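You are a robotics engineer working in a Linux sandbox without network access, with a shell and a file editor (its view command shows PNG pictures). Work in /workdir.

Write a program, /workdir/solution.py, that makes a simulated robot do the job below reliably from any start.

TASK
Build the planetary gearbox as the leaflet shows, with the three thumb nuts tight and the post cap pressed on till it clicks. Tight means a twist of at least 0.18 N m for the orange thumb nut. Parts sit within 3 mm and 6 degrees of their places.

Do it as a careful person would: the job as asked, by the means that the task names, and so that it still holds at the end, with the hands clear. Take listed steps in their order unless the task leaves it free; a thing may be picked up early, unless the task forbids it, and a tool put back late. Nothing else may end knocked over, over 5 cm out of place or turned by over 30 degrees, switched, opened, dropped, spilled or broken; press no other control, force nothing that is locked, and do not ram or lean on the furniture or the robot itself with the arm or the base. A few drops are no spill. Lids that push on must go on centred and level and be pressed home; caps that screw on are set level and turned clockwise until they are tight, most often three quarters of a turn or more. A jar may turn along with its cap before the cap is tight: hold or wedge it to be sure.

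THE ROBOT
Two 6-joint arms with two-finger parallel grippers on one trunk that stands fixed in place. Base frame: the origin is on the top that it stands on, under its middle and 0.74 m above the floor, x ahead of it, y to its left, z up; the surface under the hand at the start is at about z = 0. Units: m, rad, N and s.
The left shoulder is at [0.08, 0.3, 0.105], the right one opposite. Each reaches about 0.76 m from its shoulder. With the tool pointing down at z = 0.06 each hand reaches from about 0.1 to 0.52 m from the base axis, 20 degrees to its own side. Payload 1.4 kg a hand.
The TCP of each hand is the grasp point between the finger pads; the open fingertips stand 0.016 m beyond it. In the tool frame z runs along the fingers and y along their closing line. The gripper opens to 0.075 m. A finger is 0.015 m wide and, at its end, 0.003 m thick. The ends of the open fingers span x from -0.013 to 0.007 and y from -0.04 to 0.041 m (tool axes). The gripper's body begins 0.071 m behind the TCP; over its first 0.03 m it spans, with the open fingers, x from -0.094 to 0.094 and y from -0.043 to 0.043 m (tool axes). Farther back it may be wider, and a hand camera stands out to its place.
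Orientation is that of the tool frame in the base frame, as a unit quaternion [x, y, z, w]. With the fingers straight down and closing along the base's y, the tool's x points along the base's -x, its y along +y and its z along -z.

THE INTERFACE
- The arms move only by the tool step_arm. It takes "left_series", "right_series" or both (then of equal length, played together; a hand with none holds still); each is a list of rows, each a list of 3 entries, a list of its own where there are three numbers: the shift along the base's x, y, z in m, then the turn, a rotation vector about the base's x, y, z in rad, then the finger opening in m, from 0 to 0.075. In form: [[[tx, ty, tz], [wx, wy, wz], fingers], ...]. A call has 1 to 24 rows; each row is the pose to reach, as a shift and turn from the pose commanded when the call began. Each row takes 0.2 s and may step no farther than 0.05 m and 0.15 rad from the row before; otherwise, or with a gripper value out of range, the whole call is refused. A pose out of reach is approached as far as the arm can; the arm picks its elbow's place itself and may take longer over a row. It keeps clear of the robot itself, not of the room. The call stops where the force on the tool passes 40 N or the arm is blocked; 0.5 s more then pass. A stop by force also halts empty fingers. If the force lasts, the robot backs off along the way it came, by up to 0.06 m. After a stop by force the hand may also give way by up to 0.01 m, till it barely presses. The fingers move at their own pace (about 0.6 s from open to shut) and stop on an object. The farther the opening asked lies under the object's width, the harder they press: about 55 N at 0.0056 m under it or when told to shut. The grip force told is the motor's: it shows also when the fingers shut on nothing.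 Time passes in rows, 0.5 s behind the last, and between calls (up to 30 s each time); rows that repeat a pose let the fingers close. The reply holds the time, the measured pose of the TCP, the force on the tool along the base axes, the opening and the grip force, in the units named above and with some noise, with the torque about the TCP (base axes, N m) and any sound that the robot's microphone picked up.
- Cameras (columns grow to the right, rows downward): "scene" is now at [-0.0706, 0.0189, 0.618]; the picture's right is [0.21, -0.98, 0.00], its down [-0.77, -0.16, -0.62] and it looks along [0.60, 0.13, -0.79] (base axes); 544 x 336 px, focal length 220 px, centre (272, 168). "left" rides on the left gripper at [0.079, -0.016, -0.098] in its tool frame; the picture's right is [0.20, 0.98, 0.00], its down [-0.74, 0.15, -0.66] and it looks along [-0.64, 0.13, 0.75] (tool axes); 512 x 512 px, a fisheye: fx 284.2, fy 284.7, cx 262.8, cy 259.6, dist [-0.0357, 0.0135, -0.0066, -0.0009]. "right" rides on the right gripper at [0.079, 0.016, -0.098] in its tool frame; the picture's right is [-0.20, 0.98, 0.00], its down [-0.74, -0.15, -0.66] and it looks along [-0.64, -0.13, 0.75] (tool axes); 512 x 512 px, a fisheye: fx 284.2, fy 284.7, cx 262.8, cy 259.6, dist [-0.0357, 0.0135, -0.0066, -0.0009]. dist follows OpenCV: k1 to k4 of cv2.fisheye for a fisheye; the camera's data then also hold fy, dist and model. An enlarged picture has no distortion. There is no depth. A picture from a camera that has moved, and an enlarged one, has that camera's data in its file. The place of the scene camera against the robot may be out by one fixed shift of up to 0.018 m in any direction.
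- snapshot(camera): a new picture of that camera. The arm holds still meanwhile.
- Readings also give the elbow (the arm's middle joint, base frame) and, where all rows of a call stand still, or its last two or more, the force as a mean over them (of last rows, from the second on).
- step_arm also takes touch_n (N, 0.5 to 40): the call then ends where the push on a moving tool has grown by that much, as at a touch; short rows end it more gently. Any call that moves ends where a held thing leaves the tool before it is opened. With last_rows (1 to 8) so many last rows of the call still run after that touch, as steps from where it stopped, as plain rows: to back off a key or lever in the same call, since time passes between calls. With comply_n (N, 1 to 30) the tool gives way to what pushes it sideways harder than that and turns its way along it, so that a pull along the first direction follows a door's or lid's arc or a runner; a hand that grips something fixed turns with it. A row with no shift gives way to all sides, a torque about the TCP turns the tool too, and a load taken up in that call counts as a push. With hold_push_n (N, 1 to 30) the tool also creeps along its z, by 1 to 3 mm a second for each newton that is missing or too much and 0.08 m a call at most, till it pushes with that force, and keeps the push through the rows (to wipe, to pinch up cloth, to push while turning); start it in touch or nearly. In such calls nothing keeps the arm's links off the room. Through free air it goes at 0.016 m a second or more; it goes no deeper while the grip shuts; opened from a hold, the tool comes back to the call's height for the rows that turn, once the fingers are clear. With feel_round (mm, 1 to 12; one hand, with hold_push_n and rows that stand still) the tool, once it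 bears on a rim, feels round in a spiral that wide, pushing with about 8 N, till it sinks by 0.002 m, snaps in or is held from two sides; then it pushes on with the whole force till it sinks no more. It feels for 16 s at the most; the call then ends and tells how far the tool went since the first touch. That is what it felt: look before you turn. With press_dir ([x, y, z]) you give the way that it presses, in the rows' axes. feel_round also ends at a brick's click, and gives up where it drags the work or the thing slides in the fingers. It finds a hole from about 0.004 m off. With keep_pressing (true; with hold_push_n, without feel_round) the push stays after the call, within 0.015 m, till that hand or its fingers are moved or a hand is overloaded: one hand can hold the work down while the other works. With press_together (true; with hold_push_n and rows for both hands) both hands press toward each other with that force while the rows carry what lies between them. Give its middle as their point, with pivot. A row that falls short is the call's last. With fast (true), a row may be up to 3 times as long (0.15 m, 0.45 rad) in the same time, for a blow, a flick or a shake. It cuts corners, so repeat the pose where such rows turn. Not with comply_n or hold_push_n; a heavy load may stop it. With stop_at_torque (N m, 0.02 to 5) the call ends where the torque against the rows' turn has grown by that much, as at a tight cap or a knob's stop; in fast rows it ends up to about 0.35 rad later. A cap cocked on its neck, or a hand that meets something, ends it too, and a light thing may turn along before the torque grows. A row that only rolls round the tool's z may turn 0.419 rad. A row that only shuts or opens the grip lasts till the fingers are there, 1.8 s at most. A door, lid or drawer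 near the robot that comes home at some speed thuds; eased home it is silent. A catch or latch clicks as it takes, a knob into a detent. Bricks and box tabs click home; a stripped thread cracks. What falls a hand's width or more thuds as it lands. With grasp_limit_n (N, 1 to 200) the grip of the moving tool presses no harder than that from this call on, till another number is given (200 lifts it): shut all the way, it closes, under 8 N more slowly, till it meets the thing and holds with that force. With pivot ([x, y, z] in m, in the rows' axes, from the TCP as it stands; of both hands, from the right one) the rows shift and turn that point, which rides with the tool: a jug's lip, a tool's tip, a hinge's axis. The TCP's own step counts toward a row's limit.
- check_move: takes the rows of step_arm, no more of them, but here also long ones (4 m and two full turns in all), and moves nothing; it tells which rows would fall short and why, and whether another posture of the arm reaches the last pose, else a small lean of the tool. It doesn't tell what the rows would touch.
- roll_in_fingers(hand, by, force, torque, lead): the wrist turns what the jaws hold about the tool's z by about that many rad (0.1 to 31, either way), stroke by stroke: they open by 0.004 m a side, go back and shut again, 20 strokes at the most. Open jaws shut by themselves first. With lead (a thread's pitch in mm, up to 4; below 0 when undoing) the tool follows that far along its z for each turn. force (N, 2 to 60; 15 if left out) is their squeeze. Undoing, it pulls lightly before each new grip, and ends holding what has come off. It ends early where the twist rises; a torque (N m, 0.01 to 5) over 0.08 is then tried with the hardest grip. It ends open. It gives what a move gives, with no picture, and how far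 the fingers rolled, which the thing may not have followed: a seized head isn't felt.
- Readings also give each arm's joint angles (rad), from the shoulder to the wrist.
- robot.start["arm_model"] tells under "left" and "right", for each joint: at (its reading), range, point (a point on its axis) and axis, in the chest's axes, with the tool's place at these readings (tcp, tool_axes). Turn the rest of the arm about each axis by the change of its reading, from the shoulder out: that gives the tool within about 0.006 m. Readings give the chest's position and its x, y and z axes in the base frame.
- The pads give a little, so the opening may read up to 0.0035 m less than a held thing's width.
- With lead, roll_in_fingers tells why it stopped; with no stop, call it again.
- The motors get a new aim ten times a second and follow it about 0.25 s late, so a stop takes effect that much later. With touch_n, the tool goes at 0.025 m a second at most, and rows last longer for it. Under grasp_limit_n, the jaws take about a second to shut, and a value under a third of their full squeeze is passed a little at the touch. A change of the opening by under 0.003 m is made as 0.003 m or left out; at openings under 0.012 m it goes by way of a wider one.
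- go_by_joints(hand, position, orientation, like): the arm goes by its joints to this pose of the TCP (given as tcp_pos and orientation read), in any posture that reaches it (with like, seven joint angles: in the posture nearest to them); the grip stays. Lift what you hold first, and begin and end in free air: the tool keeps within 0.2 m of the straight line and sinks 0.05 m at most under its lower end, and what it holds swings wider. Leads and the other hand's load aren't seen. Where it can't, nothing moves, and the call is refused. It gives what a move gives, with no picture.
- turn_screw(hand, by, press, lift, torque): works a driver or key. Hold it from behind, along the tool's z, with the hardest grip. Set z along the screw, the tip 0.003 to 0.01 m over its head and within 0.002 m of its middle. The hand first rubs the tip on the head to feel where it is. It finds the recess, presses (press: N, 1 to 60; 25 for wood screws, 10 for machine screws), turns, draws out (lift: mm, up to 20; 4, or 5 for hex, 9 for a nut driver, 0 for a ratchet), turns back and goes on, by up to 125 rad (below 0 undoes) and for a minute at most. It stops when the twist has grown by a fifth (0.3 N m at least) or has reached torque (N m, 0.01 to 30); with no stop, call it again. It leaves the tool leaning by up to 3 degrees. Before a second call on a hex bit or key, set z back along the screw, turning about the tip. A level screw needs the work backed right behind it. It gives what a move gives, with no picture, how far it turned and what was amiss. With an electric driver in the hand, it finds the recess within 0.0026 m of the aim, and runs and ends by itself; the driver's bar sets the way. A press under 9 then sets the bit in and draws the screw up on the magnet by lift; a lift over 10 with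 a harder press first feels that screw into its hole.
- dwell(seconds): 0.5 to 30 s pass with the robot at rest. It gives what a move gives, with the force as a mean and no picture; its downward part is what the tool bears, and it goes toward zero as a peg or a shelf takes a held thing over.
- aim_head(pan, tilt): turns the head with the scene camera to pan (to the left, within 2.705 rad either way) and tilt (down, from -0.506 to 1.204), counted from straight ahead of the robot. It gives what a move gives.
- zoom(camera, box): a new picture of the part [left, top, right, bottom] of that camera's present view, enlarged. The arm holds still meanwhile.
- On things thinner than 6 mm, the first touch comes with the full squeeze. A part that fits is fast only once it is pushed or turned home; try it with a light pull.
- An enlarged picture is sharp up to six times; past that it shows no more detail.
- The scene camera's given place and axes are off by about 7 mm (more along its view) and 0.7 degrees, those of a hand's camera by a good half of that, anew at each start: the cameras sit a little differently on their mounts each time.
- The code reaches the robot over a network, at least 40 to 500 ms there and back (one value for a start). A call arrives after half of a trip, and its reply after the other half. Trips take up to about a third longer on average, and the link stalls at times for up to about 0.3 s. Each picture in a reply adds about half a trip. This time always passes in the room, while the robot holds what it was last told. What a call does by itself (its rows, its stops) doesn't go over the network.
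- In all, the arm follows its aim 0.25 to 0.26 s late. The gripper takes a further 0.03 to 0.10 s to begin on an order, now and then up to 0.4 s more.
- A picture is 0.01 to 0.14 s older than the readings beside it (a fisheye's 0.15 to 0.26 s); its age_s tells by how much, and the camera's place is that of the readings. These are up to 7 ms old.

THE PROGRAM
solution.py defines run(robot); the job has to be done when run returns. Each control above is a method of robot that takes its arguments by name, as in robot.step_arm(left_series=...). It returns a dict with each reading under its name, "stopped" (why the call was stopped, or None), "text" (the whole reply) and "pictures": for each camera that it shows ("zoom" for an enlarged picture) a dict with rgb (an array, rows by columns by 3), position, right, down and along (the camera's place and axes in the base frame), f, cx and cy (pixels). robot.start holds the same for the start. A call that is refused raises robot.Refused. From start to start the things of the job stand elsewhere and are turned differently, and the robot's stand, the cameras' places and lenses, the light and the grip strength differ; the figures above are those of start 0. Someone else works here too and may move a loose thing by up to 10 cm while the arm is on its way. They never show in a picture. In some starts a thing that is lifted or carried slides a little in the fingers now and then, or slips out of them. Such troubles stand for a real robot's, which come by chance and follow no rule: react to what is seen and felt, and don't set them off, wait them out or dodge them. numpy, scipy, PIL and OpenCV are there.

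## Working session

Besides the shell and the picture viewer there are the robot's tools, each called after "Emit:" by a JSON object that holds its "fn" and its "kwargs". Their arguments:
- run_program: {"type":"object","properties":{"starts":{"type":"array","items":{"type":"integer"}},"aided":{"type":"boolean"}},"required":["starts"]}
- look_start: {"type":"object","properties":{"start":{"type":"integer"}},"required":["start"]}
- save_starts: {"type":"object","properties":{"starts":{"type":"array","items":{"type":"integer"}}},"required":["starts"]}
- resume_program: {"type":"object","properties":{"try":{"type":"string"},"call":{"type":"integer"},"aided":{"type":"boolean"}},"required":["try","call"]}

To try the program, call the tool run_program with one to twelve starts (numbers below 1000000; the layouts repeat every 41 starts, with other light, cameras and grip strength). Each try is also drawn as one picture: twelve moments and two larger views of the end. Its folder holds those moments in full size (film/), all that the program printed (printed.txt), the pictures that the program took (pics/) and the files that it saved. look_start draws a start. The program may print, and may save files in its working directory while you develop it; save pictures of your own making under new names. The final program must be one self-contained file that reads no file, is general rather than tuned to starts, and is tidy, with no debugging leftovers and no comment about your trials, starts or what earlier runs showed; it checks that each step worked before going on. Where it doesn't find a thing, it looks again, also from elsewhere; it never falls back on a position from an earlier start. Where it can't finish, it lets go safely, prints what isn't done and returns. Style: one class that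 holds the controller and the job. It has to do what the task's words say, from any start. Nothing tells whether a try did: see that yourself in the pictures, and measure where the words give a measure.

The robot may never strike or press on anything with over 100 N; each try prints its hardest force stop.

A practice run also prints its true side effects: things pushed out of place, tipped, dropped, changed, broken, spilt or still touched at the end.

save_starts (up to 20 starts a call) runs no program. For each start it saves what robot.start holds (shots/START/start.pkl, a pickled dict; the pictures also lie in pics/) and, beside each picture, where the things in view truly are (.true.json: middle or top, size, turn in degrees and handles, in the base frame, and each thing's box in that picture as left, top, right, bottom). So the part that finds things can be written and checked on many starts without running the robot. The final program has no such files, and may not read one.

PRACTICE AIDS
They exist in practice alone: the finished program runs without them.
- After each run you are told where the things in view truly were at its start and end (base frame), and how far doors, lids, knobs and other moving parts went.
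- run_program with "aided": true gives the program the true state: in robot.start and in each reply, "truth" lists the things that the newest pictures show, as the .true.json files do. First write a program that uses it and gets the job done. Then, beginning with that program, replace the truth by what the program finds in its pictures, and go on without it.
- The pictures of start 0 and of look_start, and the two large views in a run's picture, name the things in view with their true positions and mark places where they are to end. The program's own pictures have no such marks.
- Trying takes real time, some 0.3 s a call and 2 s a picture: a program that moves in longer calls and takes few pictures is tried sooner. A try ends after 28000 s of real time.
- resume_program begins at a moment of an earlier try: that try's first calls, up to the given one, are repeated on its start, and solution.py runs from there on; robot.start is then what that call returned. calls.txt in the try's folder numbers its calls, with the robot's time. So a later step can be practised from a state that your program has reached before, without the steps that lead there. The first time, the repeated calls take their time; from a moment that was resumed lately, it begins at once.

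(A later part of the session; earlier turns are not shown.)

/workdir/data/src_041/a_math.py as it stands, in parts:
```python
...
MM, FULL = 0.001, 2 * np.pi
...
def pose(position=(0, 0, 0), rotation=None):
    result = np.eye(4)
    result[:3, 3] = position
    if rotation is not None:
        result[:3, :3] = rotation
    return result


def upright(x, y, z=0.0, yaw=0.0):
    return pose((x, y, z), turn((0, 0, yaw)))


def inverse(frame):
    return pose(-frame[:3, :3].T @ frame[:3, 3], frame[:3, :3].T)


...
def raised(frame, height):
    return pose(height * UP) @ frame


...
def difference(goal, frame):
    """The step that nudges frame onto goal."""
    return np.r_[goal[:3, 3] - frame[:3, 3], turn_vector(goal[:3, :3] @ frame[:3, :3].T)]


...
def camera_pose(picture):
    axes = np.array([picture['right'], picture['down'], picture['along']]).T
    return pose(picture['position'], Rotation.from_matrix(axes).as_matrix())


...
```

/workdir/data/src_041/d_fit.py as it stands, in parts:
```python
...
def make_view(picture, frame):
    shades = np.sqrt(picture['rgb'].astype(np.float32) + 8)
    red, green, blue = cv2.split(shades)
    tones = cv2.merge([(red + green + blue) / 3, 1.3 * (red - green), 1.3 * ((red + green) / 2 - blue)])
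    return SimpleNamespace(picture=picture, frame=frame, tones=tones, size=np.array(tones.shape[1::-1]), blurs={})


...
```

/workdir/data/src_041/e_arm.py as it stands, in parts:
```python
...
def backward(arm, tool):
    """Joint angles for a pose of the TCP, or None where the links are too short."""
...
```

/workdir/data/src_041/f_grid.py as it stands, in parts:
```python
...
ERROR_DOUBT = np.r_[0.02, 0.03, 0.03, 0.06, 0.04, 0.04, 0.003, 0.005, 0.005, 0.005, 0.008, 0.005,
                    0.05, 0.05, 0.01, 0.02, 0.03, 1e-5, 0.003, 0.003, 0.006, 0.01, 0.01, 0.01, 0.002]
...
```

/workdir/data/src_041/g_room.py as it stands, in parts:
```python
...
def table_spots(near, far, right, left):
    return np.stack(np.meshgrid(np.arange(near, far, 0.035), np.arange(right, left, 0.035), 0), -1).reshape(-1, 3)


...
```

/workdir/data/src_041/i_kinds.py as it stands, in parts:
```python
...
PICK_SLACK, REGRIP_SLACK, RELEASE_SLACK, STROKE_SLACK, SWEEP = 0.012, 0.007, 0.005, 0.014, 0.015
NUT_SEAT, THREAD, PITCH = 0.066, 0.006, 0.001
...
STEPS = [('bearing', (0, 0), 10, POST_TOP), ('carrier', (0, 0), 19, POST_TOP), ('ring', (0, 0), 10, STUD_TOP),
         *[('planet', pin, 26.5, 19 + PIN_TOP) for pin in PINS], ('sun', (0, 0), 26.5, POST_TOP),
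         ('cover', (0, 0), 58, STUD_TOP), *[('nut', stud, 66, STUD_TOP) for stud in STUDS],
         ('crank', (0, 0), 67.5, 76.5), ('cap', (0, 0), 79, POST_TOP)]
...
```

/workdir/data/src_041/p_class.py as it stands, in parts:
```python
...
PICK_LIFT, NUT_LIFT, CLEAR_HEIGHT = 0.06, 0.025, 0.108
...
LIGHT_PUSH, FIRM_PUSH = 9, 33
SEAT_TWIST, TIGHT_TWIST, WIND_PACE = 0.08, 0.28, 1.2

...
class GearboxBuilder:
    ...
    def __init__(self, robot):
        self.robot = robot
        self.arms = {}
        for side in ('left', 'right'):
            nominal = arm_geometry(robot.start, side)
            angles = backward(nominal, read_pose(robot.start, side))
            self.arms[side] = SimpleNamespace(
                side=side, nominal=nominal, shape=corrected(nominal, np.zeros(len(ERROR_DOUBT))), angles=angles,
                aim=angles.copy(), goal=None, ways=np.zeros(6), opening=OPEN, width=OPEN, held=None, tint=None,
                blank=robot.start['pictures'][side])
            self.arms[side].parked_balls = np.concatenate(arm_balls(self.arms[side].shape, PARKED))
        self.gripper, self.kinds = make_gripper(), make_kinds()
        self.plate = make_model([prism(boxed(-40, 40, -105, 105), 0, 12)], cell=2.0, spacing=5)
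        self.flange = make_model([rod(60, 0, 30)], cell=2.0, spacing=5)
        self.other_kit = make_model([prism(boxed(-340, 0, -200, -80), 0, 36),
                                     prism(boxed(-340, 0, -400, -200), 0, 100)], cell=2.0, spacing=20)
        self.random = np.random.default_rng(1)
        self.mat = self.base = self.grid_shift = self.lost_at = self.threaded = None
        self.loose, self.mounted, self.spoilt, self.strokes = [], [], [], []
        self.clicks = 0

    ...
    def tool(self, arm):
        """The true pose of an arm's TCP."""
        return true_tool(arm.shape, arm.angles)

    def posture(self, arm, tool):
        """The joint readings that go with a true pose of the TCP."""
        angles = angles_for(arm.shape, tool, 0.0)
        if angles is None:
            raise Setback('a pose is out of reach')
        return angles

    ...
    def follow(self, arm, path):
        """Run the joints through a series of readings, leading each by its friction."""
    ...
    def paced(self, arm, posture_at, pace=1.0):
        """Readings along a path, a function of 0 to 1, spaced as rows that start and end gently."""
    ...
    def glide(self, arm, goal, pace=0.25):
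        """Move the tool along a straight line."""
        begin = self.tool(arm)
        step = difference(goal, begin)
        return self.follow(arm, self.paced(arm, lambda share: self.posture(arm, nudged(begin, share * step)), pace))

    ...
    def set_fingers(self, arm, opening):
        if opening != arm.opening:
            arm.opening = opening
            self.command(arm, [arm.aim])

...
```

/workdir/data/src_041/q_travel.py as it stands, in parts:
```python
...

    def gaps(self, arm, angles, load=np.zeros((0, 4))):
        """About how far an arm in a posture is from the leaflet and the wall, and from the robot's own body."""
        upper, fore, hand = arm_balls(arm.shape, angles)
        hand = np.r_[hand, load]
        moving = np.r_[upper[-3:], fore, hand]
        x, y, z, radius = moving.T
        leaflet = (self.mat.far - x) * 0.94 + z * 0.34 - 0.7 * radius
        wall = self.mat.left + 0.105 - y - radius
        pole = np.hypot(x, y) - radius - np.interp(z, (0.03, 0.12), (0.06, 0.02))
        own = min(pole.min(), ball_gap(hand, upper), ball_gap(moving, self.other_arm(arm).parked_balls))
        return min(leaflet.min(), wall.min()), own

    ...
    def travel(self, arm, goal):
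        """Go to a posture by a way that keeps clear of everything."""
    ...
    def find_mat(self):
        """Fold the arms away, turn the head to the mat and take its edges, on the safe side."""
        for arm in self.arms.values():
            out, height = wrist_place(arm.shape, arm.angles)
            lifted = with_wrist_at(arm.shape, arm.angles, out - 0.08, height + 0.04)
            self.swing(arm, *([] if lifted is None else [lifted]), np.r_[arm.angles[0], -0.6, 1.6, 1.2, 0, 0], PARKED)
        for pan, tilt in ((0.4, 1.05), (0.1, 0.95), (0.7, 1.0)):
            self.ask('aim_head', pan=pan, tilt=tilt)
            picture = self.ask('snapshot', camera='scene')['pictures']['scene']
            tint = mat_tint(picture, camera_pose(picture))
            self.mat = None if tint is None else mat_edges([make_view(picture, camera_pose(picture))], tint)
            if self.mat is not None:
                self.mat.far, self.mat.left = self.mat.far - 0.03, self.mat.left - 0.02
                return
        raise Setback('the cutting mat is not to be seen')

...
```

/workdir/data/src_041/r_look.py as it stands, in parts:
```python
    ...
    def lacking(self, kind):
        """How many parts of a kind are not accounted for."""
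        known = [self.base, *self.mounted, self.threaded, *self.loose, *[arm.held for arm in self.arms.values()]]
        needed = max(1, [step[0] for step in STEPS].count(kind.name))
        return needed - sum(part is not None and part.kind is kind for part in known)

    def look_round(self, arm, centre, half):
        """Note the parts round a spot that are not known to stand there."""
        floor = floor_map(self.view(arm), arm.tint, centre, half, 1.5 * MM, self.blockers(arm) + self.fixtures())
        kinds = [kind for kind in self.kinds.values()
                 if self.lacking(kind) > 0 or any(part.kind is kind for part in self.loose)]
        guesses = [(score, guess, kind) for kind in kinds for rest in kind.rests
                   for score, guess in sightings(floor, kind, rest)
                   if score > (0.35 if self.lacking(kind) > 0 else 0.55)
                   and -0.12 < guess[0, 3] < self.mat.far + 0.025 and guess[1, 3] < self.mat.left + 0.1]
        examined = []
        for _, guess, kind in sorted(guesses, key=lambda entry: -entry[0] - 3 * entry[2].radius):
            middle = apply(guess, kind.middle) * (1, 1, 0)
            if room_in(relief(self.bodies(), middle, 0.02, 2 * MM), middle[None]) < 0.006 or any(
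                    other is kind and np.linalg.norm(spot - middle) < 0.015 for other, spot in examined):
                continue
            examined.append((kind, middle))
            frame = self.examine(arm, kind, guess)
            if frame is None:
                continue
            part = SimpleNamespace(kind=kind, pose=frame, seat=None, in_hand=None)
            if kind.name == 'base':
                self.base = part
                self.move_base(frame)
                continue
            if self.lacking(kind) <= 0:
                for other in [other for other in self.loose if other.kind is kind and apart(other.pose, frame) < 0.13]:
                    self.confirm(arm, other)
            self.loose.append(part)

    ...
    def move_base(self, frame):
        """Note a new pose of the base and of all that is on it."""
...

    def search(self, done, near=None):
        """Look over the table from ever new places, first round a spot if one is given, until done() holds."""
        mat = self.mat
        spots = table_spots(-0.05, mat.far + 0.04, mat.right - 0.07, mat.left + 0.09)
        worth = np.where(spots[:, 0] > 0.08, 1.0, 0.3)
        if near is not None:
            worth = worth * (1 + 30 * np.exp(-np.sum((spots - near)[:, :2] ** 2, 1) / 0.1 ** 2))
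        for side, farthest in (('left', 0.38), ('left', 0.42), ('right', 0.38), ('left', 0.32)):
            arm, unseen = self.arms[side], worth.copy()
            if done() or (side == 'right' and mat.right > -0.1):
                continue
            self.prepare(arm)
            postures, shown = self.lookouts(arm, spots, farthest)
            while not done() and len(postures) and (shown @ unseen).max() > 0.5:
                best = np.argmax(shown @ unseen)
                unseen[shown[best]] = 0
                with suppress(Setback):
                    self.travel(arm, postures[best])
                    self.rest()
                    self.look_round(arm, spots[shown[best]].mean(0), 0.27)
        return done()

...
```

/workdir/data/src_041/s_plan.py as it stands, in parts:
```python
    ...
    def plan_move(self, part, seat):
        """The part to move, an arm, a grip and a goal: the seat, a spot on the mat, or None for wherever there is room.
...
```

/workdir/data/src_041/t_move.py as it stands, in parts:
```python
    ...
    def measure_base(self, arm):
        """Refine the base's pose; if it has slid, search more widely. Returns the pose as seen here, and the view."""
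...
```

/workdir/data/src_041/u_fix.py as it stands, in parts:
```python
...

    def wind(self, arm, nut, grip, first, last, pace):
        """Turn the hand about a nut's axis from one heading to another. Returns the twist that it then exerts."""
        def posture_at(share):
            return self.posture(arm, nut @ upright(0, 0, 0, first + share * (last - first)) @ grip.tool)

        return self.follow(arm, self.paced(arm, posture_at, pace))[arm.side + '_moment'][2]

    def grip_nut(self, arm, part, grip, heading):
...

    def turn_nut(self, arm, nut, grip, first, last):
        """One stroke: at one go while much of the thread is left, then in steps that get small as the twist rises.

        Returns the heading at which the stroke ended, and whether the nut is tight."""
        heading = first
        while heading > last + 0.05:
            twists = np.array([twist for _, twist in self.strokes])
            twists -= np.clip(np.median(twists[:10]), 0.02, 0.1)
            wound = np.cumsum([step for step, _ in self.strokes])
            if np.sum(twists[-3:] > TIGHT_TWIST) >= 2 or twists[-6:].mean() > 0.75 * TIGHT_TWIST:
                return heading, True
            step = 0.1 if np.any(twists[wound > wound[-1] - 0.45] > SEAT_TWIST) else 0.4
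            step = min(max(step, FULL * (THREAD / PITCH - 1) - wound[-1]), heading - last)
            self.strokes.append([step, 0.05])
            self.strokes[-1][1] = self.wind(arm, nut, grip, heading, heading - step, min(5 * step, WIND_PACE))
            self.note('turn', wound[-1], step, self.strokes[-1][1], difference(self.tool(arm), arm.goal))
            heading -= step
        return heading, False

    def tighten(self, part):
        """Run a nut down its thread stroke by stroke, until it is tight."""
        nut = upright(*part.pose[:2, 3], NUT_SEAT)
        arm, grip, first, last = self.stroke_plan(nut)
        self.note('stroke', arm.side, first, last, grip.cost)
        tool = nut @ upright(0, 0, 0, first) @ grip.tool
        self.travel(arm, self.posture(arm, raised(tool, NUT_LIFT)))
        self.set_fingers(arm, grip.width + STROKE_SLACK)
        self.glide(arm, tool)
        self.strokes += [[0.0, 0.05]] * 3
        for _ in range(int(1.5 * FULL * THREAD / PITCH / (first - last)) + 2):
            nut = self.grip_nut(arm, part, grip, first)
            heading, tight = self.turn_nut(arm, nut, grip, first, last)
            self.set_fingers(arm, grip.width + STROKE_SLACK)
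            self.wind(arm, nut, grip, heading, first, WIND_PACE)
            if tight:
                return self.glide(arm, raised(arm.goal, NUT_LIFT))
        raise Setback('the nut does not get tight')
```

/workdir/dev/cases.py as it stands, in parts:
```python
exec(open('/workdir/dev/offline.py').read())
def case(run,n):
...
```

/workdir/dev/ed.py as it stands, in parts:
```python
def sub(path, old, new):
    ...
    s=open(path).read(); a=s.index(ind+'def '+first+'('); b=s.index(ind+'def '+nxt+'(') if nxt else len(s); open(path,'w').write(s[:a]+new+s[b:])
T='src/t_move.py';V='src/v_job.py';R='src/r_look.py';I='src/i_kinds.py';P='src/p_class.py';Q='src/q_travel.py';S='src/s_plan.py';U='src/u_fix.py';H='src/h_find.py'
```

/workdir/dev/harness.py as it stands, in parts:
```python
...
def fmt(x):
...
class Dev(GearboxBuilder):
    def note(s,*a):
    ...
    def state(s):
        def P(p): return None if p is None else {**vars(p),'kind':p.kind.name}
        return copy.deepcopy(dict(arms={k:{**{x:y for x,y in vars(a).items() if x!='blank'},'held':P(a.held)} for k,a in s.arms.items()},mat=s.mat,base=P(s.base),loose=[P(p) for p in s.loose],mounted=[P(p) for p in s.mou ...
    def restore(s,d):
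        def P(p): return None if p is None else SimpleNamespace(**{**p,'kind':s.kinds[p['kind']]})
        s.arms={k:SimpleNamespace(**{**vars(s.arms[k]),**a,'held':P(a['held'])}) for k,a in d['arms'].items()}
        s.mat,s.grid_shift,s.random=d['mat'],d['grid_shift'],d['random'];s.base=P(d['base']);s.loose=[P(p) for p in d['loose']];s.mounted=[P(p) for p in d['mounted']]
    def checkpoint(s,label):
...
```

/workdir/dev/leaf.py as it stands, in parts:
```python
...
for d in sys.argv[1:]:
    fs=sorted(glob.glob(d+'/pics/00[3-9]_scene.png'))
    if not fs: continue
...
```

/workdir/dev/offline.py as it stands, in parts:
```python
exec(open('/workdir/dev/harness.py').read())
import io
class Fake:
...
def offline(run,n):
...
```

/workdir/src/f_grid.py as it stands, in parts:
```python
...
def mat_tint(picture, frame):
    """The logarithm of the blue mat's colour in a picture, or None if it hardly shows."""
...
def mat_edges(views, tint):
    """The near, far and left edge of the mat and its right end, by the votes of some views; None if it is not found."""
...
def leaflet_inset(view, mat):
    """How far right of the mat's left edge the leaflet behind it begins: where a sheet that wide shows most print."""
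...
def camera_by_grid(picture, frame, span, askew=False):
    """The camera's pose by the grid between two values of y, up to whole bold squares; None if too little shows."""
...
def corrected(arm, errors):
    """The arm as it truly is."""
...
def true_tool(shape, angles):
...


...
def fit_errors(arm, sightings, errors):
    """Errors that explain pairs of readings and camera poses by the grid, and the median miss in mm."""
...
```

View /tmp/m.png

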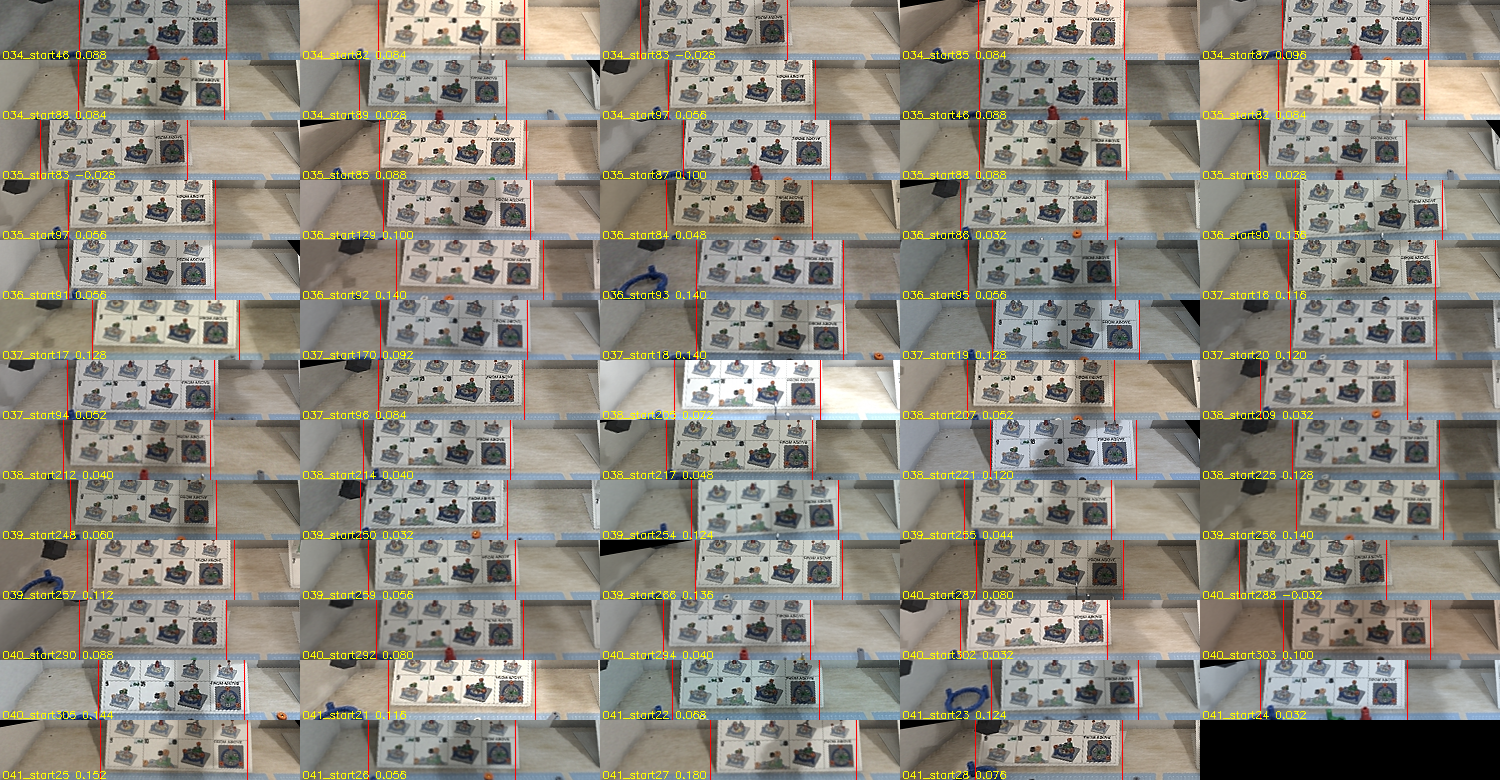

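```bash
cd /workdir; python - <<'EOF'
exec(open('dev/ed.py').read())
sub('src/q_travel.py', '''    def gaps(self, arm, angles, load=np.zeros((0, 4))):''', '''    def beside_leaflet(self, x, y):
        """How far a place is within the free table on either side of the leaflet."""
        left = self.mat.left - self.inset
        aside = np.maximum(y - left, np.minimum(left - LEAFLET_WIDTH - y, y - self.mat.right))
        return np.minimum(aside - 0.015, self.mat.far + 0.17 - x)

    def gaps(self, arm, angles, load=np.zeros((0, 4))):''')
sub('src/q_travel.py', '''        leaflet = (self.mat.far - x) * 0.94 + z * 0.34 - 0.7 * radius
''', '''        leaflet = np.maximum((self.mat.far + LEAFLET_LEAN * z - x) * 0.94 - 0.7 * radius,
                             self.beside_leaflet(x, y) - radius)
''')
sub('src/q_travel.py', '''            tint = mat_tint(picture, camera_pose(picture))
            self.mat = None if tint is None else mat_edges([make_view(picture, camera_pose(picture))], tint)
            if self.mat is not None:
''', '''            view, tint = make_view(picture, camera_pose(picture)), mat_tint(picture, camera_pose(picture))
            self.mat = None if tint is None else mat_edges([view], tint)
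            if self.mat is not None:
                self.inset = leaflet_inset(view, self.mat)
''')
sub('src/p_class.py', "self.mat = self.base = self.grid_shift", "self.mat = self.inset = self.base = self.grid_shift")
sub('src/r_look.py', '''                   if score > (0.35 if self.lacking(kind) > 0 else 0.55)
                   and -0.12 < guess[0, 3] < self.mat.far + 0.025 and guess[1, 3] < self.mat.left + 0.1]''',
'''                   if score > (0.35 if self.lacking(kind) > 0 else 0.55) and self.on_table(*guess[:2, 3])]''')
sub('src/r_look.py', '''    def look_round(self, arm, centre, half):''', '''    def on_table(self, x, y):
        """Whether a part may stand at a place."""
        free = (x < self.mat.far + 0.025) | (self.beside_leaflet(x, y) > 0)
        return free & (x > -0.12) & (y < self.mat.left + 0.1)

    def look_round(self, arm, centre, half):''')
sub('src/r_look.py', '''        spots = table_spots(-0.05, mat.far + 0.04, mat.right - 0.07, mat.left + 0.09)
        worth = np.where(spots[:, 0] > 0.08, 1.0, 0.3)
''', '''        spots = table_spots(-0.05, mat.far + 0.14, mat.right - 0.07, mat.left + 0.09)
        spots = spots[self.on_table(spots[:, 0] - 0.015, spots[:, 1])]
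        worth = np.where(spots[:, 0] > 0.08, 1.0, 0.3)
''')
sub('dev/harness.py', "mat=s.mat,", "mat=s.mat,inset=s.inset,")
sub('dev/harness.py', "s.mat,s.grid_shift,s.random=d['mat'],d['grid_shift'],d['random'];", "s.mat,s.grid_shift,s.random=d['mat'],d['grid_shift'],d['random'];s.inset=d.get('inset',0.0);")
EOF
cat > dev/post.py <<'EOF'
# base pose per saved zoom picture of a run without dev logs: post.py run first last x y yaw
exec(open('/workdir/dev/offline.py').read())
import json,glob,sys
from PIL import Image
def load(f):
    p=json.load(open(f[:-4]+'.json'));p={k:(np.array(v) if isinstance(v,list) else v) for k,v in p.items()};p['rgb']=np.array(Image.open(f).convert('RGB'));return p
d=sys.argv[1];first,last=map(int,sys.argv[2:4]);x,y,yaw=map(float,sys.argv[4:7])
start=pickle.load(open('shots/%s/start.pkl'%d.split('start')[-1],'rb'))
g=Dev(Fake(start));arm=g.arms['left']
p=load(glob.glob(d+'/pics/00[3-9]_scene.png')[0]);v=make_view(p,camera_pose(p));g.mat=mat_edges([v],mat_tint(p,v.frame))
num=lambda f:int(f.split('/')[-1].split('_')[0])
ang=lambda p:backward(arm.nominal,camera_pose(p)@inverse(arm.nominal.camera))
taken=[SimpleNamespace(picture=p,angles=ang(p),seen=None) for p in map(load,sorted(glob.glob(d+'/pics/*_left.png'),key=num)[1:13])]
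span,errors=(g.mat.right+0.01,g.mat.left+0.05),np.zeros(len(ERROR_DOUBT))
for askew in (True,False):
    shape=corrected(arm.nominal,errors)
    for s in taken:
        if s.seen is None: s.seen=camera_by_grid(s.picture,true_tool(shape,s.angles)@shape.camera,span,askew)
    pairs=[(s.angles,s.seen) for s in taken if s.seen is not None];errors,miss=fit_errors(arm.nominal,pairs,errors)
errors[12:14]=0;arm.shape=corrected(arm.nominal,errors);print(len(pairs),miss)
g.base=SimpleNamespace(kind=g.kinds['base'],pose=upright(x,y,0,np.radians(yaw)),seat=None,in_hand=None)
for name,place,h,e in STEPS[:8]:
    if len(sys.argv)>7 and STEPS.index((name,place,h,e))>=int(sys.argv[7]): break
    g.mounted.append(SimpleNamespace(kind=g.kinds[name],seat=upright(*np.multiply(place,MM),h*MM),pose=None,in_hand=None))
g.move_base(g.base.pose);arm.width=0.035
for f in sorted(glob.glob(d+'/pics/*_zoom.png'),key=num):
    if not first<=num(f)<=last: continue
    p=load(f)
    if p['f']>1000*p['rgb'].shape[0]/512*0.75: continue
    arm.angles=ang(p);g.view=lambda *a:make_view(p,g.tool(arm)@arm.shape.camera)
    base=g.base
    try: fr,_=g.measure_base(arm)
    except Setback: g.base=base
    print(num(f),g.robot.notes.getvalue().strip().split('\n')[-1],'tool',fmt(g.tool(arm)))
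EOF
ls shots/22 2>/dev/null; grep -n "^STEPS" -A10 src/*.py
```

```text
src/i_kinds.py:20:STEPS = [('bearing', (0, 0), 10, POST_TOP), ('carrier', (0, 0), 19, POST_TOP), ('ring', (0, 0), 10, STUD_TOP),
src/i_kinds.py-21-         *[('planet', pin, 26.5, 19 + PIN_TOP) for pin in PINS], ('sun', (0, 0), 26.5, POST_TOP),
src/i_kinds.py-22-         ('cover', (0, 0), 58, STUD_TOP), *[('nut', stud, 66, STUD_TOP) for stud in STUDS],
src/i_kinds.py-23-         ('crank', (0, 0), 67.5, 76.5), ('cap', (0, 0), 79, POST_TOP)]
src/i_kinds.py-24-
src/i_kinds.py-25-
src/i_kinds.py-26-def grip_places():
src/i_kinds.py-27-    """For each kind: the spot between the pads, the hand's heading, the width, the fingertips' height and a cost."""
src/i_kinds.py-28-    def round_grips(width, floor):
src/i_kinds.py-29-        return [((0, 0), yaw, width, floor, 0) for yaw in AROUND]
src/i_kinds.py-30-
```

Emit:
{"fn": "save_starts", "kwargs": {"starts": [21,22,23,24,25,26,27,28]}}

```text
shots/21: start.pkl, pics/000_scene.true.json, pics/000_right.true.json, pics/000_left.true.json
shots/22: start.pkl, pics/000_scene.true.json, pics/000_right.true.json, pics/000_left.true.json
shots/23: start.pkl, pics/000_scene.true.json, pics/000_right.true.json, pics/000_left.true.json
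shots/24: start.pkl, pics/000_scene.true.json, pics/000_right.true.json, pics/000_left.true.json
shots/25: start.pkl, pics/000_scene.true.json, pics/000_right.true.json, pics/000_left.true.json
shots/26: start.pkl, pics/000_scene.true.json, pics/000_right.true.json, pics/000_left.true.json
shots/27: start.pkl, pics/000_scene.true.json, pics/000_right.true.json, pics/000_left.true.json
shots/28: start.pkl, pics/000_scene.true.json, pics/000_right.true.json, pics/000_left.true.json
```

```bash
cd /workdir; python dev/post.py runs/041_start22 860 1640 0.319 0.075 -86 2>&1 | cut -c1-200; grep -n "^STUDS" src/*.py
```

```text
12 0.7415621467458773
860 0 base base  (319.3 75.0 0.1 y-86.0 t0.0) 0.3333  [0.3 -0.0 0.1|0.0 -0.0 -0.0] tool (278.0 100.7 98.9 y-53.4 t154.7)
864 0 base base  (320.5 74.5 0.0 y-86.1 t0.0) 0.3294  [1.2 -0.5 0.0|0.0 -0.0 -0.1] tool (277.7 99.3 98.8 y-53.7 t154.3)
865 0 base base  (320.5 74.5 0.0 y-86.0 t0.0) 0.3091  [1.2 -0.5 0.0|-0.0 0.0 0.0] tool (277.7 99.3 98.8 y-53.7 t154.3)
869 0 base base  (320.5 74.1 -0.0 y-86.3 t0.0) 0.3354  [1.2 -0.8 -0.0|-0.0 -0.0 -0.2] tool (275.2 100.5 96.6 y-54.2 t154.7)
870 0 base base  (320.9 74.2 -0.0 y-86.0 t0.0) 0.3479  [0.4 0.1 -0.0|-0.0 0.0 0.3] tool (275.2 100.5 96.5 y-54.2 t154.7)
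875 0 base base  (320.9 74.8 0.0 y-86.1 t0.0) 0.3272  [0.0 0.6 0.0|0.0 0.0 -0.1] tool (277.3 99.6 97.4 y-53.9 t154.6)
876 0 base base  (321.1 74.8 -0.0 y-86.1 t0.0) 0.3266  [0.2 0.6 -0.0|0.0 0.0 -0.1] tool (277.3 99.6 97.4 y-53.9 t154.6)
893 0 base base  (295.7 71.3 0.5 y-86.1 t0.0) 0.4565  [-25.2 -2.9 0.5|-0.0 -0.0 -0.1] tool (275.9 99.9 126.4 y-55.3 t154.4)
894 0 base base  (295.7 71.3 0.5 y-86.1 t0.0) 0.6142  [-0.0 -0.0 0.5|-0.0 -0.0 0.0] tool (275.8 99.9 126.4 y-55.3 t154.4)
997 0 base base  (295.1 72.2 0.1 y-85.7 t0.0) 0.8081  [-0.6 1.0 0.1|-0.0 0.0 0.4] tool (360.8 77.9 128.8 y-39.0 t171.0)
1005 0 base base  (294.8 71.1 0.6 y-86.1 t0.1) 0.7152  [-0.3 -1.1 0.6|-0.0 -0.1 -0.4] tool (356.2 78.1 101.9 y-39.1 t171.3)
1011 0 base base  (294.8 71.0 0.6 y-86.1 t0.1) 0.7661  [0.0 -0.1 0.6|-0.0 -0.1 -0.0] tool (355.1 76.7 100.6 y-39.0 t171.3)
1026 0 base base  (294.7 71.7 -0.1 y-85.8 t0.1) 0.7644  [-0.2 0.6 -0.1|-0.0 0.0 0.3] tool (356.8 77.0 128.8 y-39.6 t170.6)
1032 0 base base  (294.5 71.6 0.2 y-85.7 t0.0) 0.625  [-0.1 -0.1 0.2|0.0 -0.0 0.1] tool (357.5 76.2 85.6 y-104.2 t179.8)
1042 0 base base  (294.7 72.1 0.2 y-86.3 t0.0) 0.6401  [0.2 0.5 0.2|0.0 -0.0 -0.6] tool (357.6 76.2 86.2 y-90.1 t179.8)
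1051 0 base base  (295.0 72.0 0.4 y-86.6 t0.0) 0.6749  [0.3 -0.1 0.4|0.0 -0.0 -0.3] tool (358.5 76.4 86.2 y-71.7 t179.7)
1060 0 base base  (297.5 74.1 0.3 y-89.0 t0.0) 0.6154  [2.5 2.1 0.3|-0.0 -0.0 -2.4] tool (358.7 75.3 85.9 y-25.2 t179.6)
1070 0 base base  (300.0 76.3 0.3 y-90.9 t0.0) 0.6711  [2.5 2.2 0.3|-0.0 -0.0 -2.0] tool (361.3 74.7 85.5 y-73.8 t179.6)
1079 0 base base  (303.4 79.4 0.3 y-93.6 t0.0) 0.6569  [3.4 3.1 0.3|-0.0 -0.0 -2.7] tool (363.3 75.4 85.2 y-39.2 t179.7)
1092 0 base base  (308.2 82.4 0.5 y-98.5 t0.0) 0.6439  [4.8 3.0 0.5|-0.0 -0.0 -4.9] tool (366.9 75.1 85.2 y-89.1 t179.5)
1102 0 base base  (310.8 84.5 0.4 y-100.5 t0.0) 0.6778  [2.6 2.1 0.4|-0.0 -0.0 -2.0] tool (371.5 72.7 86.9 y-57.0 t179.7)
1114 0 base base  (311.9 85.3 0.4 y-101.5 t0.0) 0.694  [1.1 0.8 0.4|-0.0 -0.0 -1.0] tool (373.0 73.3 85.8 y-30.5 t179.6)
1132 0 base base  (313.8 86.6 0.3 y-103.2 t0.0) 0.6809  [1.9 1.3 0.3|0.0 -0.0 -1.7] tool (374.4 72.1 86.4 y-77.5 t179.7)
1150 0 base base  (315.8 87.8 0.2 y-104.5 t0.0) 0.6621  [2.0 1.2 0.2|-0.0 0.0 -1.3] tool (376.3 71.6 86.5 y15.7 t179.8)
1162 0 base base  (318.8 90.2 0.2 y-107.7 t0.0) 0.6233  [3.0 2.4 0.2|0.0 -0.0 -3.2] tool (376.3 70.5 113.3 y-112.7 t179.5)
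1171 0 base base  (318.8 90.2 0.0 y-107.7 t0.0) 0  [0.0 0.0 0.0|0.0 0.0 0.0] tool (287.4 -144.4 83.6 y-67.3 t154.2)
1185 0 base base  (322.1 90.8 0.6 y-107.6 t0.0) 0.7643  [3.3 0.6 0.6|-0.0 -0.0 0.1] tool (304.1 155.1 129.6 y-33.1 t154.1)
1193 0 base base  (322.2 91.2 0.4 y-107.6 t0.0) 0.7069  [0.1 0.3 0.4|-0.0 0.0 0.0] tool (307.2 153.5 102.6 y-35.3 t154.5)
1207 0 base base  (321.4 90.9 0.5 y-108.1 t0.0) 0.66  [-0.8 -0.2 0.5|-0.0 0.0 -0.5] tool (310.1 152.3 128.4 y-35.8 t153.9)
1213 0 base base  (321.3 91.4 0.3 y-107.8 t0.1) 0.5918  [-0.1 0.5 0.3|-0.1 0.0 0.3] tool (309.9 152.1 86.6 y-36.3 t179.6)
1223 0 base base  (321.0 90.9 0.4 y-108.1 t0.0) 0.6286  [-0.3 -0.5 0.4|0.0 -0.0 -0.3] tool (309.8 151.3 85.2 y-30.2 t179.3)
1234 0 base base  (320.8 90.8 0.5 y-108.2 t0.0) 0.6307  [-0.2 -0.1 0.5|0.0 -0.0 -0.1] tool (309.0 151.9 86.0 y-30.5 t179.3)
1243 0 base base  (321.2 90.9 0.6 y-108.3 t0.0) 0.6259  [0.5 0.1 0.6|0.0 -0.0 -0.2] tool (309.0 150.6 86.5 y-36.3 t179.4)
1252 0 base base  (321.4 91.0 0.4 y-108.6 t0.0) 0.6303  [0.2 0.1 0.4|0.0 -0.0 -0.2] tool (309.3 151.9 85.9 y-11.9 t179.4)
1262 0 base base  (321.4 91.3 0.6 y-108.7 t0.0) 0.6187  [0.0 0.3 0.6|0.0 -0.0 -0.1] tool (309.9 151.8 86.0 y-24.1 t179.2)
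1271 0 base base  (321.4 91.2 0.3 y-108.8 t0.0) 0.6266  [-0.0 -0.1 0.3|0.0 -0.0 -0.1] tool (311.3 151.9 86.0 y-13.6 t179.2)
1280 0 base base  (321.6 91.2 0.4 y-108.8 t0.0) 0.6511  [0.2 -0.0 0.4|0.0 -0.0 -0.0] tool (310.0 151.9 85.3 y18.0 t179.4)
1296 0 base base  (322.0 91.7 0.5 y-109.3 t0.0) 0.6511  [0.4 0.5 0.5|0.0 -0.0 -0.5] tool (309.4 152.2 86.4 y-25.1 t179.3)
1314 0 base base  (322.9 92.1 0.4 y-109.9 t0.0) 0.6426  [0.9 0.4 0.4|0.0 -0.0 -0.6] tool (311.5 152.2 85.8 y-8.6 t179.3)
1324 0 base base  (323.9 93.8 -0.1 y-110.6 t0.1) 0.6229  [1.0 1.7 -0.1|0.1 0.0 -0.7] tool (313.7 153.6 112.8 y-60.0 t179.4)
1333 0 base base  (323.9 93.8 0.0 y-110.6 t0.0) 0  [0.0 0.0 0.0|0.0 0.0 0.0] tool (312.1 -277.6 83.6 y-60.3 t134.8)
1346 0 base base  (327.3 93.8 0.3 y-110.2 t0.0) 0.5083  [3.4 -0.0 0.3|-0.0 -0.0 0.4] tool (276.5 55.6 129.8 y-52.0 t134.0)
1354 0 base base  (326.8 93.0 0.1 y-110.0 t0.0) 0.5013  [-0.5 -0.8 0.1|-0.0 0.0 0.1] tool (279.2 55.3 100.7 y-50.9 t134.6)
1359 0 base base  (327.0 92.8 0.1 y-110.1 t0.0) 0.518  [0.3 -0.2 0.1|-0.0 0.0 -0.0] tool (279.6 54.0 102.6 y-50.2 t134.0)
1372 0 base base  (326.5 93.2 0.1 y-110.1 t0.0) 0.5664  [-0.5 0.5 0.1|-0.0 0.0 -0.0] tool (279.7 53.8 102.1 y-51.2 t135.3)
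1385 0 base base  (326.5 92.5 0.1 y-110.2 t0.0) 0.5531  [-0.1 -0.7 0.1|-0.0 0.0 -0.1] tool (280.2 53.6 103.0 y-50.7 t135.2)
1391 0 base base  (326.7 92.1 0.0 y-110.2 t0.0) 0.5465  [0.2 -0.4 0.0|-0.0 0.0 -0.0] tool (278.2 53.7 101.6 y-50.9 t135.0)
1404 0 base base  (326.8 93.0 0.1 y-110.1 t0.0) 0.5481  [0.1 0.9 0.1|-0.0 0.0 0.1] tool (279.3 54.7 101.7 y-50.7 t135.1)
1417 0 base base  (325.9 92.5 0.4 y-110.3 t0.0) 0.5736  [-0.9 -0.4 0.4|-0.0 -0.0 -0.2] tool (279.6 54.9 102.1 y-50.2 t135.3)
1422 0 base base  (326.9 93.3 0.1 y-109.8 t0.0) 0.5394  [1.0 0.7 0.1|-0.0 0.0 0.6] tool (278.7 53.3 101.2 y-50.5 t135.0)
1435 0 base base  (326.5 92.0 0.6 y-110.8 t0.0) 0.5454  [-0.4 -1.3 0.6|0.0 -0.0 -1.0] tool (280.1 54.4 101.7 y-50.1 t135.0)
1440 0 base base  (326.8 92.4 0.1 y-109.9 t0.0) 0.5598  [0.3 0.4 0.1|-0.0 0.0 0.9] tool (279.5 52.2 101.8 y-50.2 t134.5)
1487 0 base base  (325.4 93.8 -0.0 y-110.5 t0.1) 0.5498  [-1.4 1.4 -0.0|-0.1 0.0 -0.6] tool (278.0 55.1 131.1 y-58.5 t170.9)
1495 0 base base  (325.4 93.1 0.2 y-110.6 t0.0) 0.5296  [0.0 -0.7 0.2|-0.0 0.0 -0.1] tool (278.1 53.8 105.3 y-43.8 t171.1)
1509 0 base base  (324.6 92.8 -0.2 y-111.0 t0.0) 0.5372  [-0.8 -0.2 -0.2|-0.0 -0.0 -0.4] tool (278.0 52.2 127.1 y-45.5 t169.4)
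1515 0 base base  (324.4 93.6 -0.3 y-110.7 t0.0) 0.5238  [-0.2 0.8 -0.3|0.0 0.0 0.3] tool (276.2 53.8 84.7 y57.1 t179.4)
1525 0 base base  (324.1 92.8 0.3 y-111.1 t0.0) 0.522  [-0.3 -0.8 0.3|-0.0 -0.0 -0.4] tool (277.4 55.7 84.5 y44.9 t179.1)
1534 0 base base  (324.2 93.0 0.5 y-111.0 t0.0) 0.5239  [0.1 0.2 0.5|-0.0 -0.0 0.1] tool (276.6 54.7 84.8 y32.4 t179.3)
1544 0 base base  (323.8 92.8 0.4 y-110.9 t0.0) 0.5329  [-0.4 -0.2 0.4|-0.0 -0.0 0.1] tool (276.7 55.1 85.7 y43.1 t179.0)
1554 0 base base  (323.3 92.1 0.5 y-111.3 t0.0) 0.5153  [-0.5 -0.7 0.5|-0.0 -0.0 -0.3] tool (277.3 54.8 85.2 y32.2 t179.2)
1565 0 base base  (322.8 92.1 0.4 y-111.0 t0.0) 0.5198  [-0.5 0.0 0.4|-0.0 -0.0 0.3] tool (275.2 54.5 84.8 y9.4 t179.3)
1575 0 base base  (322.7 91.8 0.4 y-111.1 t0.0) 0.5327  [-0.1 -0.2 0.4|-0.0 -0.0 -0.2] tool (275.7 54.2 85.5 y48.5 t179.1)
1584 0 base base  (322.6 91.8 0.5 y-111.0 t0.0) 0.5241  [-0.0 -0.0 0.5|-0.0 -0.0 0.1] tool (275.9 53.5 85.2 y24.8 t179.2)
1595 0 base base  (322.6 91.6 0.5 y-110.9 t0.0) 0.5408  [-0.1 -0.2 0.5|-0.0 -0.0 0.1] tool (275.7 53.5 85.8 y23.5 t179.1)
1613 0 base base  (322.6 91.5 0.5 y-110.9 t0.0) 0.5484  [0.1 -0.1 0.5|-0.0 -0.0 0.0] tool (275.4 53.7 85.8 y55.9 t179.1)
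1630 0 base base  (322.7 92.5 0.2 y-110.8 t0.0) 0.5081  [0.1 1.0 0.2|-0.0 0.0 0.1] tool (276.7 53.0 112.0 y9.8 t179.4)
src/c_parts.py:6:STUDS, PINS = polar(62.2, THIRDS), polar(30.1, THIRDS + np.pi)
```

```bash
cd /workdir; python - <<'EOF'
exec(open('dev/ed.py').read())
f='src/v_job.py'
sub(f,'''    def wind(self, arm, nut, grip, first, last, pace):
        """Turn the hand about a nut's axis from one heading to another. Returns the twist that it then exerts."""
        def posture_at(share):
            return self.posture(arm, nut @ upright(0, 0, 0, first + share * (last - first)) @ grip.tool)

        return self.follow(arm, self.paced(arm, posture_at, pace))[arm.side + '_moment'][2]
''','''    def wind(self, arm, stroke, first, last, pace):
        """Turn the hand along a stroke from one heading to another. Returns the twist that it then exerts."""
        path = self.paced(arm, lambda share: self.posture(arm, stroke(first + share * (last - first))), pace)
        return self.follow(arm, path)[arm.side + '_moment'][2]
''')
sub(f,"def turn_nut(self, arm, nut, grip, first, last):","def turn_nut(self, arm, stroke, first, last):")
sub(f,"self.wind(arm, nut, grip, heading, heading - step,","self.wind(arm, stroke, heading, heading - step,")
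sub(f,'''        """Run a nut down its thread stroke by stroke, until it is tight."""
        nut = upright(*part.pose[:2, 3], NUT_SEAT)
''','''        """Run a nut down its thread stroke by stroke, until it is tight. A base that creeps away is led back."""
        def stroke(heading):
            pull = np.clip((home - nut)[:3, 3], -MOST_PULL, MOST_PULL) * (first - heading) / (first - last)
            return pose(pull) @ nut @ upright(0, 0, 0, heading) @ grip.tool

        home = nut = upright(*part.pose[:2, 3], NUT_SEAT)
''')
sub(f,'''        tool = nut @ upright(0, 0, 0, first) @ grip.tool
        self.travel(arm, self.posture(arm, raised(tool, NUT_LIFT)))
        self.set_fingers(arm, grip.width + STROKE_SLACK)
        self.glide(arm, tool)
''','''        self.travel(arm, self.posture(arm, raised(stroke(first), NUT_LIFT)))
        self.set_fingers(arm, grip.width + STROKE_SLACK)
        self.glide(arm, stroke(first))
''')
sub(f,'''            heading, tight = self.turn_nut(arm, nut, grip, first, last)
''','''            self.note('pull', difference(nut, home))
            heading, tight = self.turn_nut(arm, stroke, first, last)
''')
sub(f,"self.wind(arm, nut, grip, heading, first, WIND_PACE)","self.wind(arm, stroke, heading, first, WIND_PACE)")
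sub('src/p_class.py',"SEAT_TWIST, TIGHT_TWIST, WIND_PACE = 0.08, 0.28, 1.2","SEAT_TWIST, TIGHT_TWIST, WIND_PACE, MOST_PULL = 0.08, 0.28, 1.2, 4 * MM")
EOF
grep -n "STROKE_SLACK.*=" src/*.py; tail -32 src/v_job.py
python - <<'EOF'
exec(open('/workdir/dev/offline.py').read())
import glob,time
d=pickle.load(open('/workdir/runs/039_start257/states.pkl','rb'));ks=sorted(k for k in d if k!='start');print(ks)
g=offline('039_start257',ks[2]);g.inset=0.112
print(g.mat,[(p.kind.name,fmt(p.pose)) for p in g.loose])
ring=[p for p in g.loose if p.kind.name=='ring'][0]
for dx in (0,0.02,0.04,0.06,0.08,0.1):
  for yaw in (0,0.7,1.4):
    ring.pose=upright(g.mat.far+dx,g.mat.left-0.01,0,yaw);t=time.time()
    try: p,arm,grip,goal=g.plan_move(ring,g.base.pose@upright(0,0,0.01));print(dx,yaw,g.robot.notes.getvalue().strip().split('\n')[-1],round(time.time()-t,1))
    except Setback as e: print(dx,yaw,e);g.loose.append(ring)
EOF
```

```text
src/i_kinds.py:8:PICK_SLACK, REGRIP_SLACK, RELEASE_SLACK, STROKE_SLACK, SWEEP = 0.012, 0.007, 0.005, 0.014, 0.015
                    if flaw:
                        print('The %s is on its seat, but it %s.' % (name, flaw))
                    return self.count_as_mounted(part, seat)
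            except Setback as setback:
                print('Setback: %s.' % setback)
                self.note('SETBACK', setback)
                upset, kind.rests = True, kind.rests[:1] + kind.falls
        raise Failure('the %s could not be mounted' % name)

    def survey(self):
        """Find the mat, measure the left arm on it and look for all the parts."""
        self.find_mat()
        self.prepare(self.arms['left'])
        self.search(lambda: all(self.lacking(kind) <= 0 for kind in self.kinds.values()))
        self.insist(self.kinds['base'], lambda: self.base is not None)

    def build(self):
        """The whole job. The hands end parked, and what is not done is printed."""
        try:
            self.survey()
            for step in STEPS:
                self.mount(*step)
            print('The gearbox is built.')
        except (Setback, Failure) as failure:
            left = ', '.join(step[0] for step in STEPS[len(self.mounted):])
            print('Stopped because %s. Not done: %s.' % (failure, left))
            if self.ready_arms():
                with suppress(Setback, Failure):
                    self.back_off()
        for arm in self.ready_arms():
            with suppress(Setback):
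                self.park(arm)
[77, 178, 239, 290, 335, 380, 461, 516, 560, 719, 959, 1300, 1339, 1425]
namespace(near=np.float64(0.20700000000000002), far=np.float64(0.543), left=np.float64(0.5780000000000008), right=np.float64(-0.04199999999999915)) [('cap', '(247.7 346.3 -0.0 y0.2 t0.0)'), ('nut', '(437.8 190.1 -0.0 y15.7 t0.0)'), ('planet', '(342.4 208.3 -0.0 y12.3 t0.0)'), ('ring', '(539.5 576.7 -0.0 y44.2 t0.0)'), ('cover', '(412.5 80.6 0.0 y36.5 t0.0)'), ('crank', '(266.8 96.3 0.0 y-72.7 t0.0)'), ('nut', '(204.2 148.7 -0.0 y16.3 t0.0)'), ('sun', '(371.2 -85.7 0.0 y86.7 t0.0)'), ('nut', '(124.9 148.1 -0.0 y10.6 t0.0)'), ('planet', '(313.1 479.4 -0.0 y2.7 t0.0)'), ('planet', '(106.8 497.6 -0.0 y9.3 t0.0)')]
0 0 0 plan ring left 1.426 (431.4 367.5 10.0 y-63.6 t0.0) (543.0 568.0 0.0 y0.0 t0.0) (488.5 534.2 49.7 y77.0 t154.2) 0 0.4
0 0.7 0 plan ring left 1.335 (431.4 367.5 10.0 y56.4 t0.0) (543.0 568.0 0.0 y40.1 t0.0) (519.1 509.8 49.7 y-5.6 t154.2) 0 0.4
0 1.4 0 plan ring left 1.079 (431.4 367.5 10.0 y56.4 t0.0) (543.0 568.0 0.0 y80.2 t0.0) (481.2 575.9 49.7 y80.2 t154.2) 0 0.4
0.02 0 0 plan ring left 1.835 (431.4 367.5 10.0 y56.4 t0.0) (563.0 568.0 0.0 y0.0 t0.0) (505.8 538.9 49.4 y-31.4 t145.6) 0 0.4
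0.02 0.7 0 plan ring left 2.124 (431.4 367.5 10.0 y56.4 t0.0) (563.0 568.0 0.0 y40.1 t0.0) (519.8 611.3 48.6 y54.4 t135.3) 0 0.4
0.02 1.4 0 plan ring left 1.175 (431.4 367.5 10.0 y56.4 t0.0) (563.0 568.0 0.0 y80.2 t0.0) (500.0 576.4 49.7 y51.6 t154.2) 0 0.4
0.04 0 0 plan ring left 2.414 (431.4 367.5 10.0 y56.4 t0.0) (583.0 568.0 0.0 y0.0 t0.0) (525.4 538.0 49.4 y-17.0 t145.6) 0 0.4
0.04 0.7 0 plan ring left 2.131 (431.4 367.5 10.0 y56.4 t0.0) (583.0 568.0 0.0 y40.1 t0.0) (539.8 611.3 48.6 y54.4 t135.3) 0 0.4
0.04 1.4 0 plan ring left 1.433 (431.4 367.5 10.0 y56.4 t0.0) (583.0 568.0 0.0 y80.2 t0.0) (518.6 576.2 49.4 y37.2 t145.6) 0 0.4
0.06 0 0 plan ring left 2.58 (431.4 367.5 10.0 y56.4 t0.0) (603.0 568.0 0.0 y0.0 t0.0) (544.6 539.7 48.6 y-31.4 t135.3) 0 0.4
0.06 0.7 0 plan ring left 2.139 (431.4 367.5 10.0 y56.4 t0.0) (603.0 568.0 0.0 y40.1 t0.0) (559.8 611.3 48.6 y54.4 t135.3) 0 0.4
0.06 1.4 0 plan ring left 1.646 (431.4 367.5 10.0 y56.4 t0.0) (603.0 568.0 0.0 y80.2 t0.0) (539.3 575.5 49.4 y51.6 t145.6) 0 0.4
0.08 0 0 plan ring left 3.096 (431.4 367.5 10.0 y56.4 t0.0) (623.0 568.0 0.0 y0.0 t0.0) (564.1 538.5 48.6 y-17.0 t135.3) 0 0.4
0.08 0.7 0 plan ring left 2.198 (431.4 367.5 10.0 y56.4 t0.0) (623.0 568.0 0.0 y40.1 t0.0) (578.9 612.2 48.6 y40.1 t135.3) 0 0.5
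0.08 1.4 0 plan ring left 2.185 (431.4 367.5 10.0 y56.4 t0.0) (623.0 568.0 0.0 y80.2 t0.0) (558.6 576.2 49.4 y37.2 t145.6) 0 0.4
0.1 0 no hand can take the ring to its place
0.1 0.7 0 plan ring left 5.06 None (643.0 568.0 0.0 y40.1 t0.0) (604.7 599.8 48.6 y25.8 t135.3) -0.015 1.6
0.1 1.4 0 plan ring left 2.503 (431.4 367.5 10.0 y56.4 t0.0) (643.0 568.0 0.0 y80.2 t0.0) (577.5 575.4 48.6 y37.2 t135.3) 0 0.4Traceback (most recent call last):
  File "<stdin>", line 3, in <module>
  File "<string>", line 2, in sub
AssertionError: ('src/v_job.py', '    def wind(self, arm, nut, grip, first, last, pace):\n        """Turn the hand about a nut\'s axis from one heading to another. Returns the twist that it then exerts."""\n        def posture_at(share):\n            return self.posture(arm, nut @ upright(0, 0, 0, first + share * (last - first)) @ grip.tool)\n\n        return self.follow(arm, self.paced(arm, posture_at, pace))[arm.side + \'_moment\'][2]\n', 0)
```

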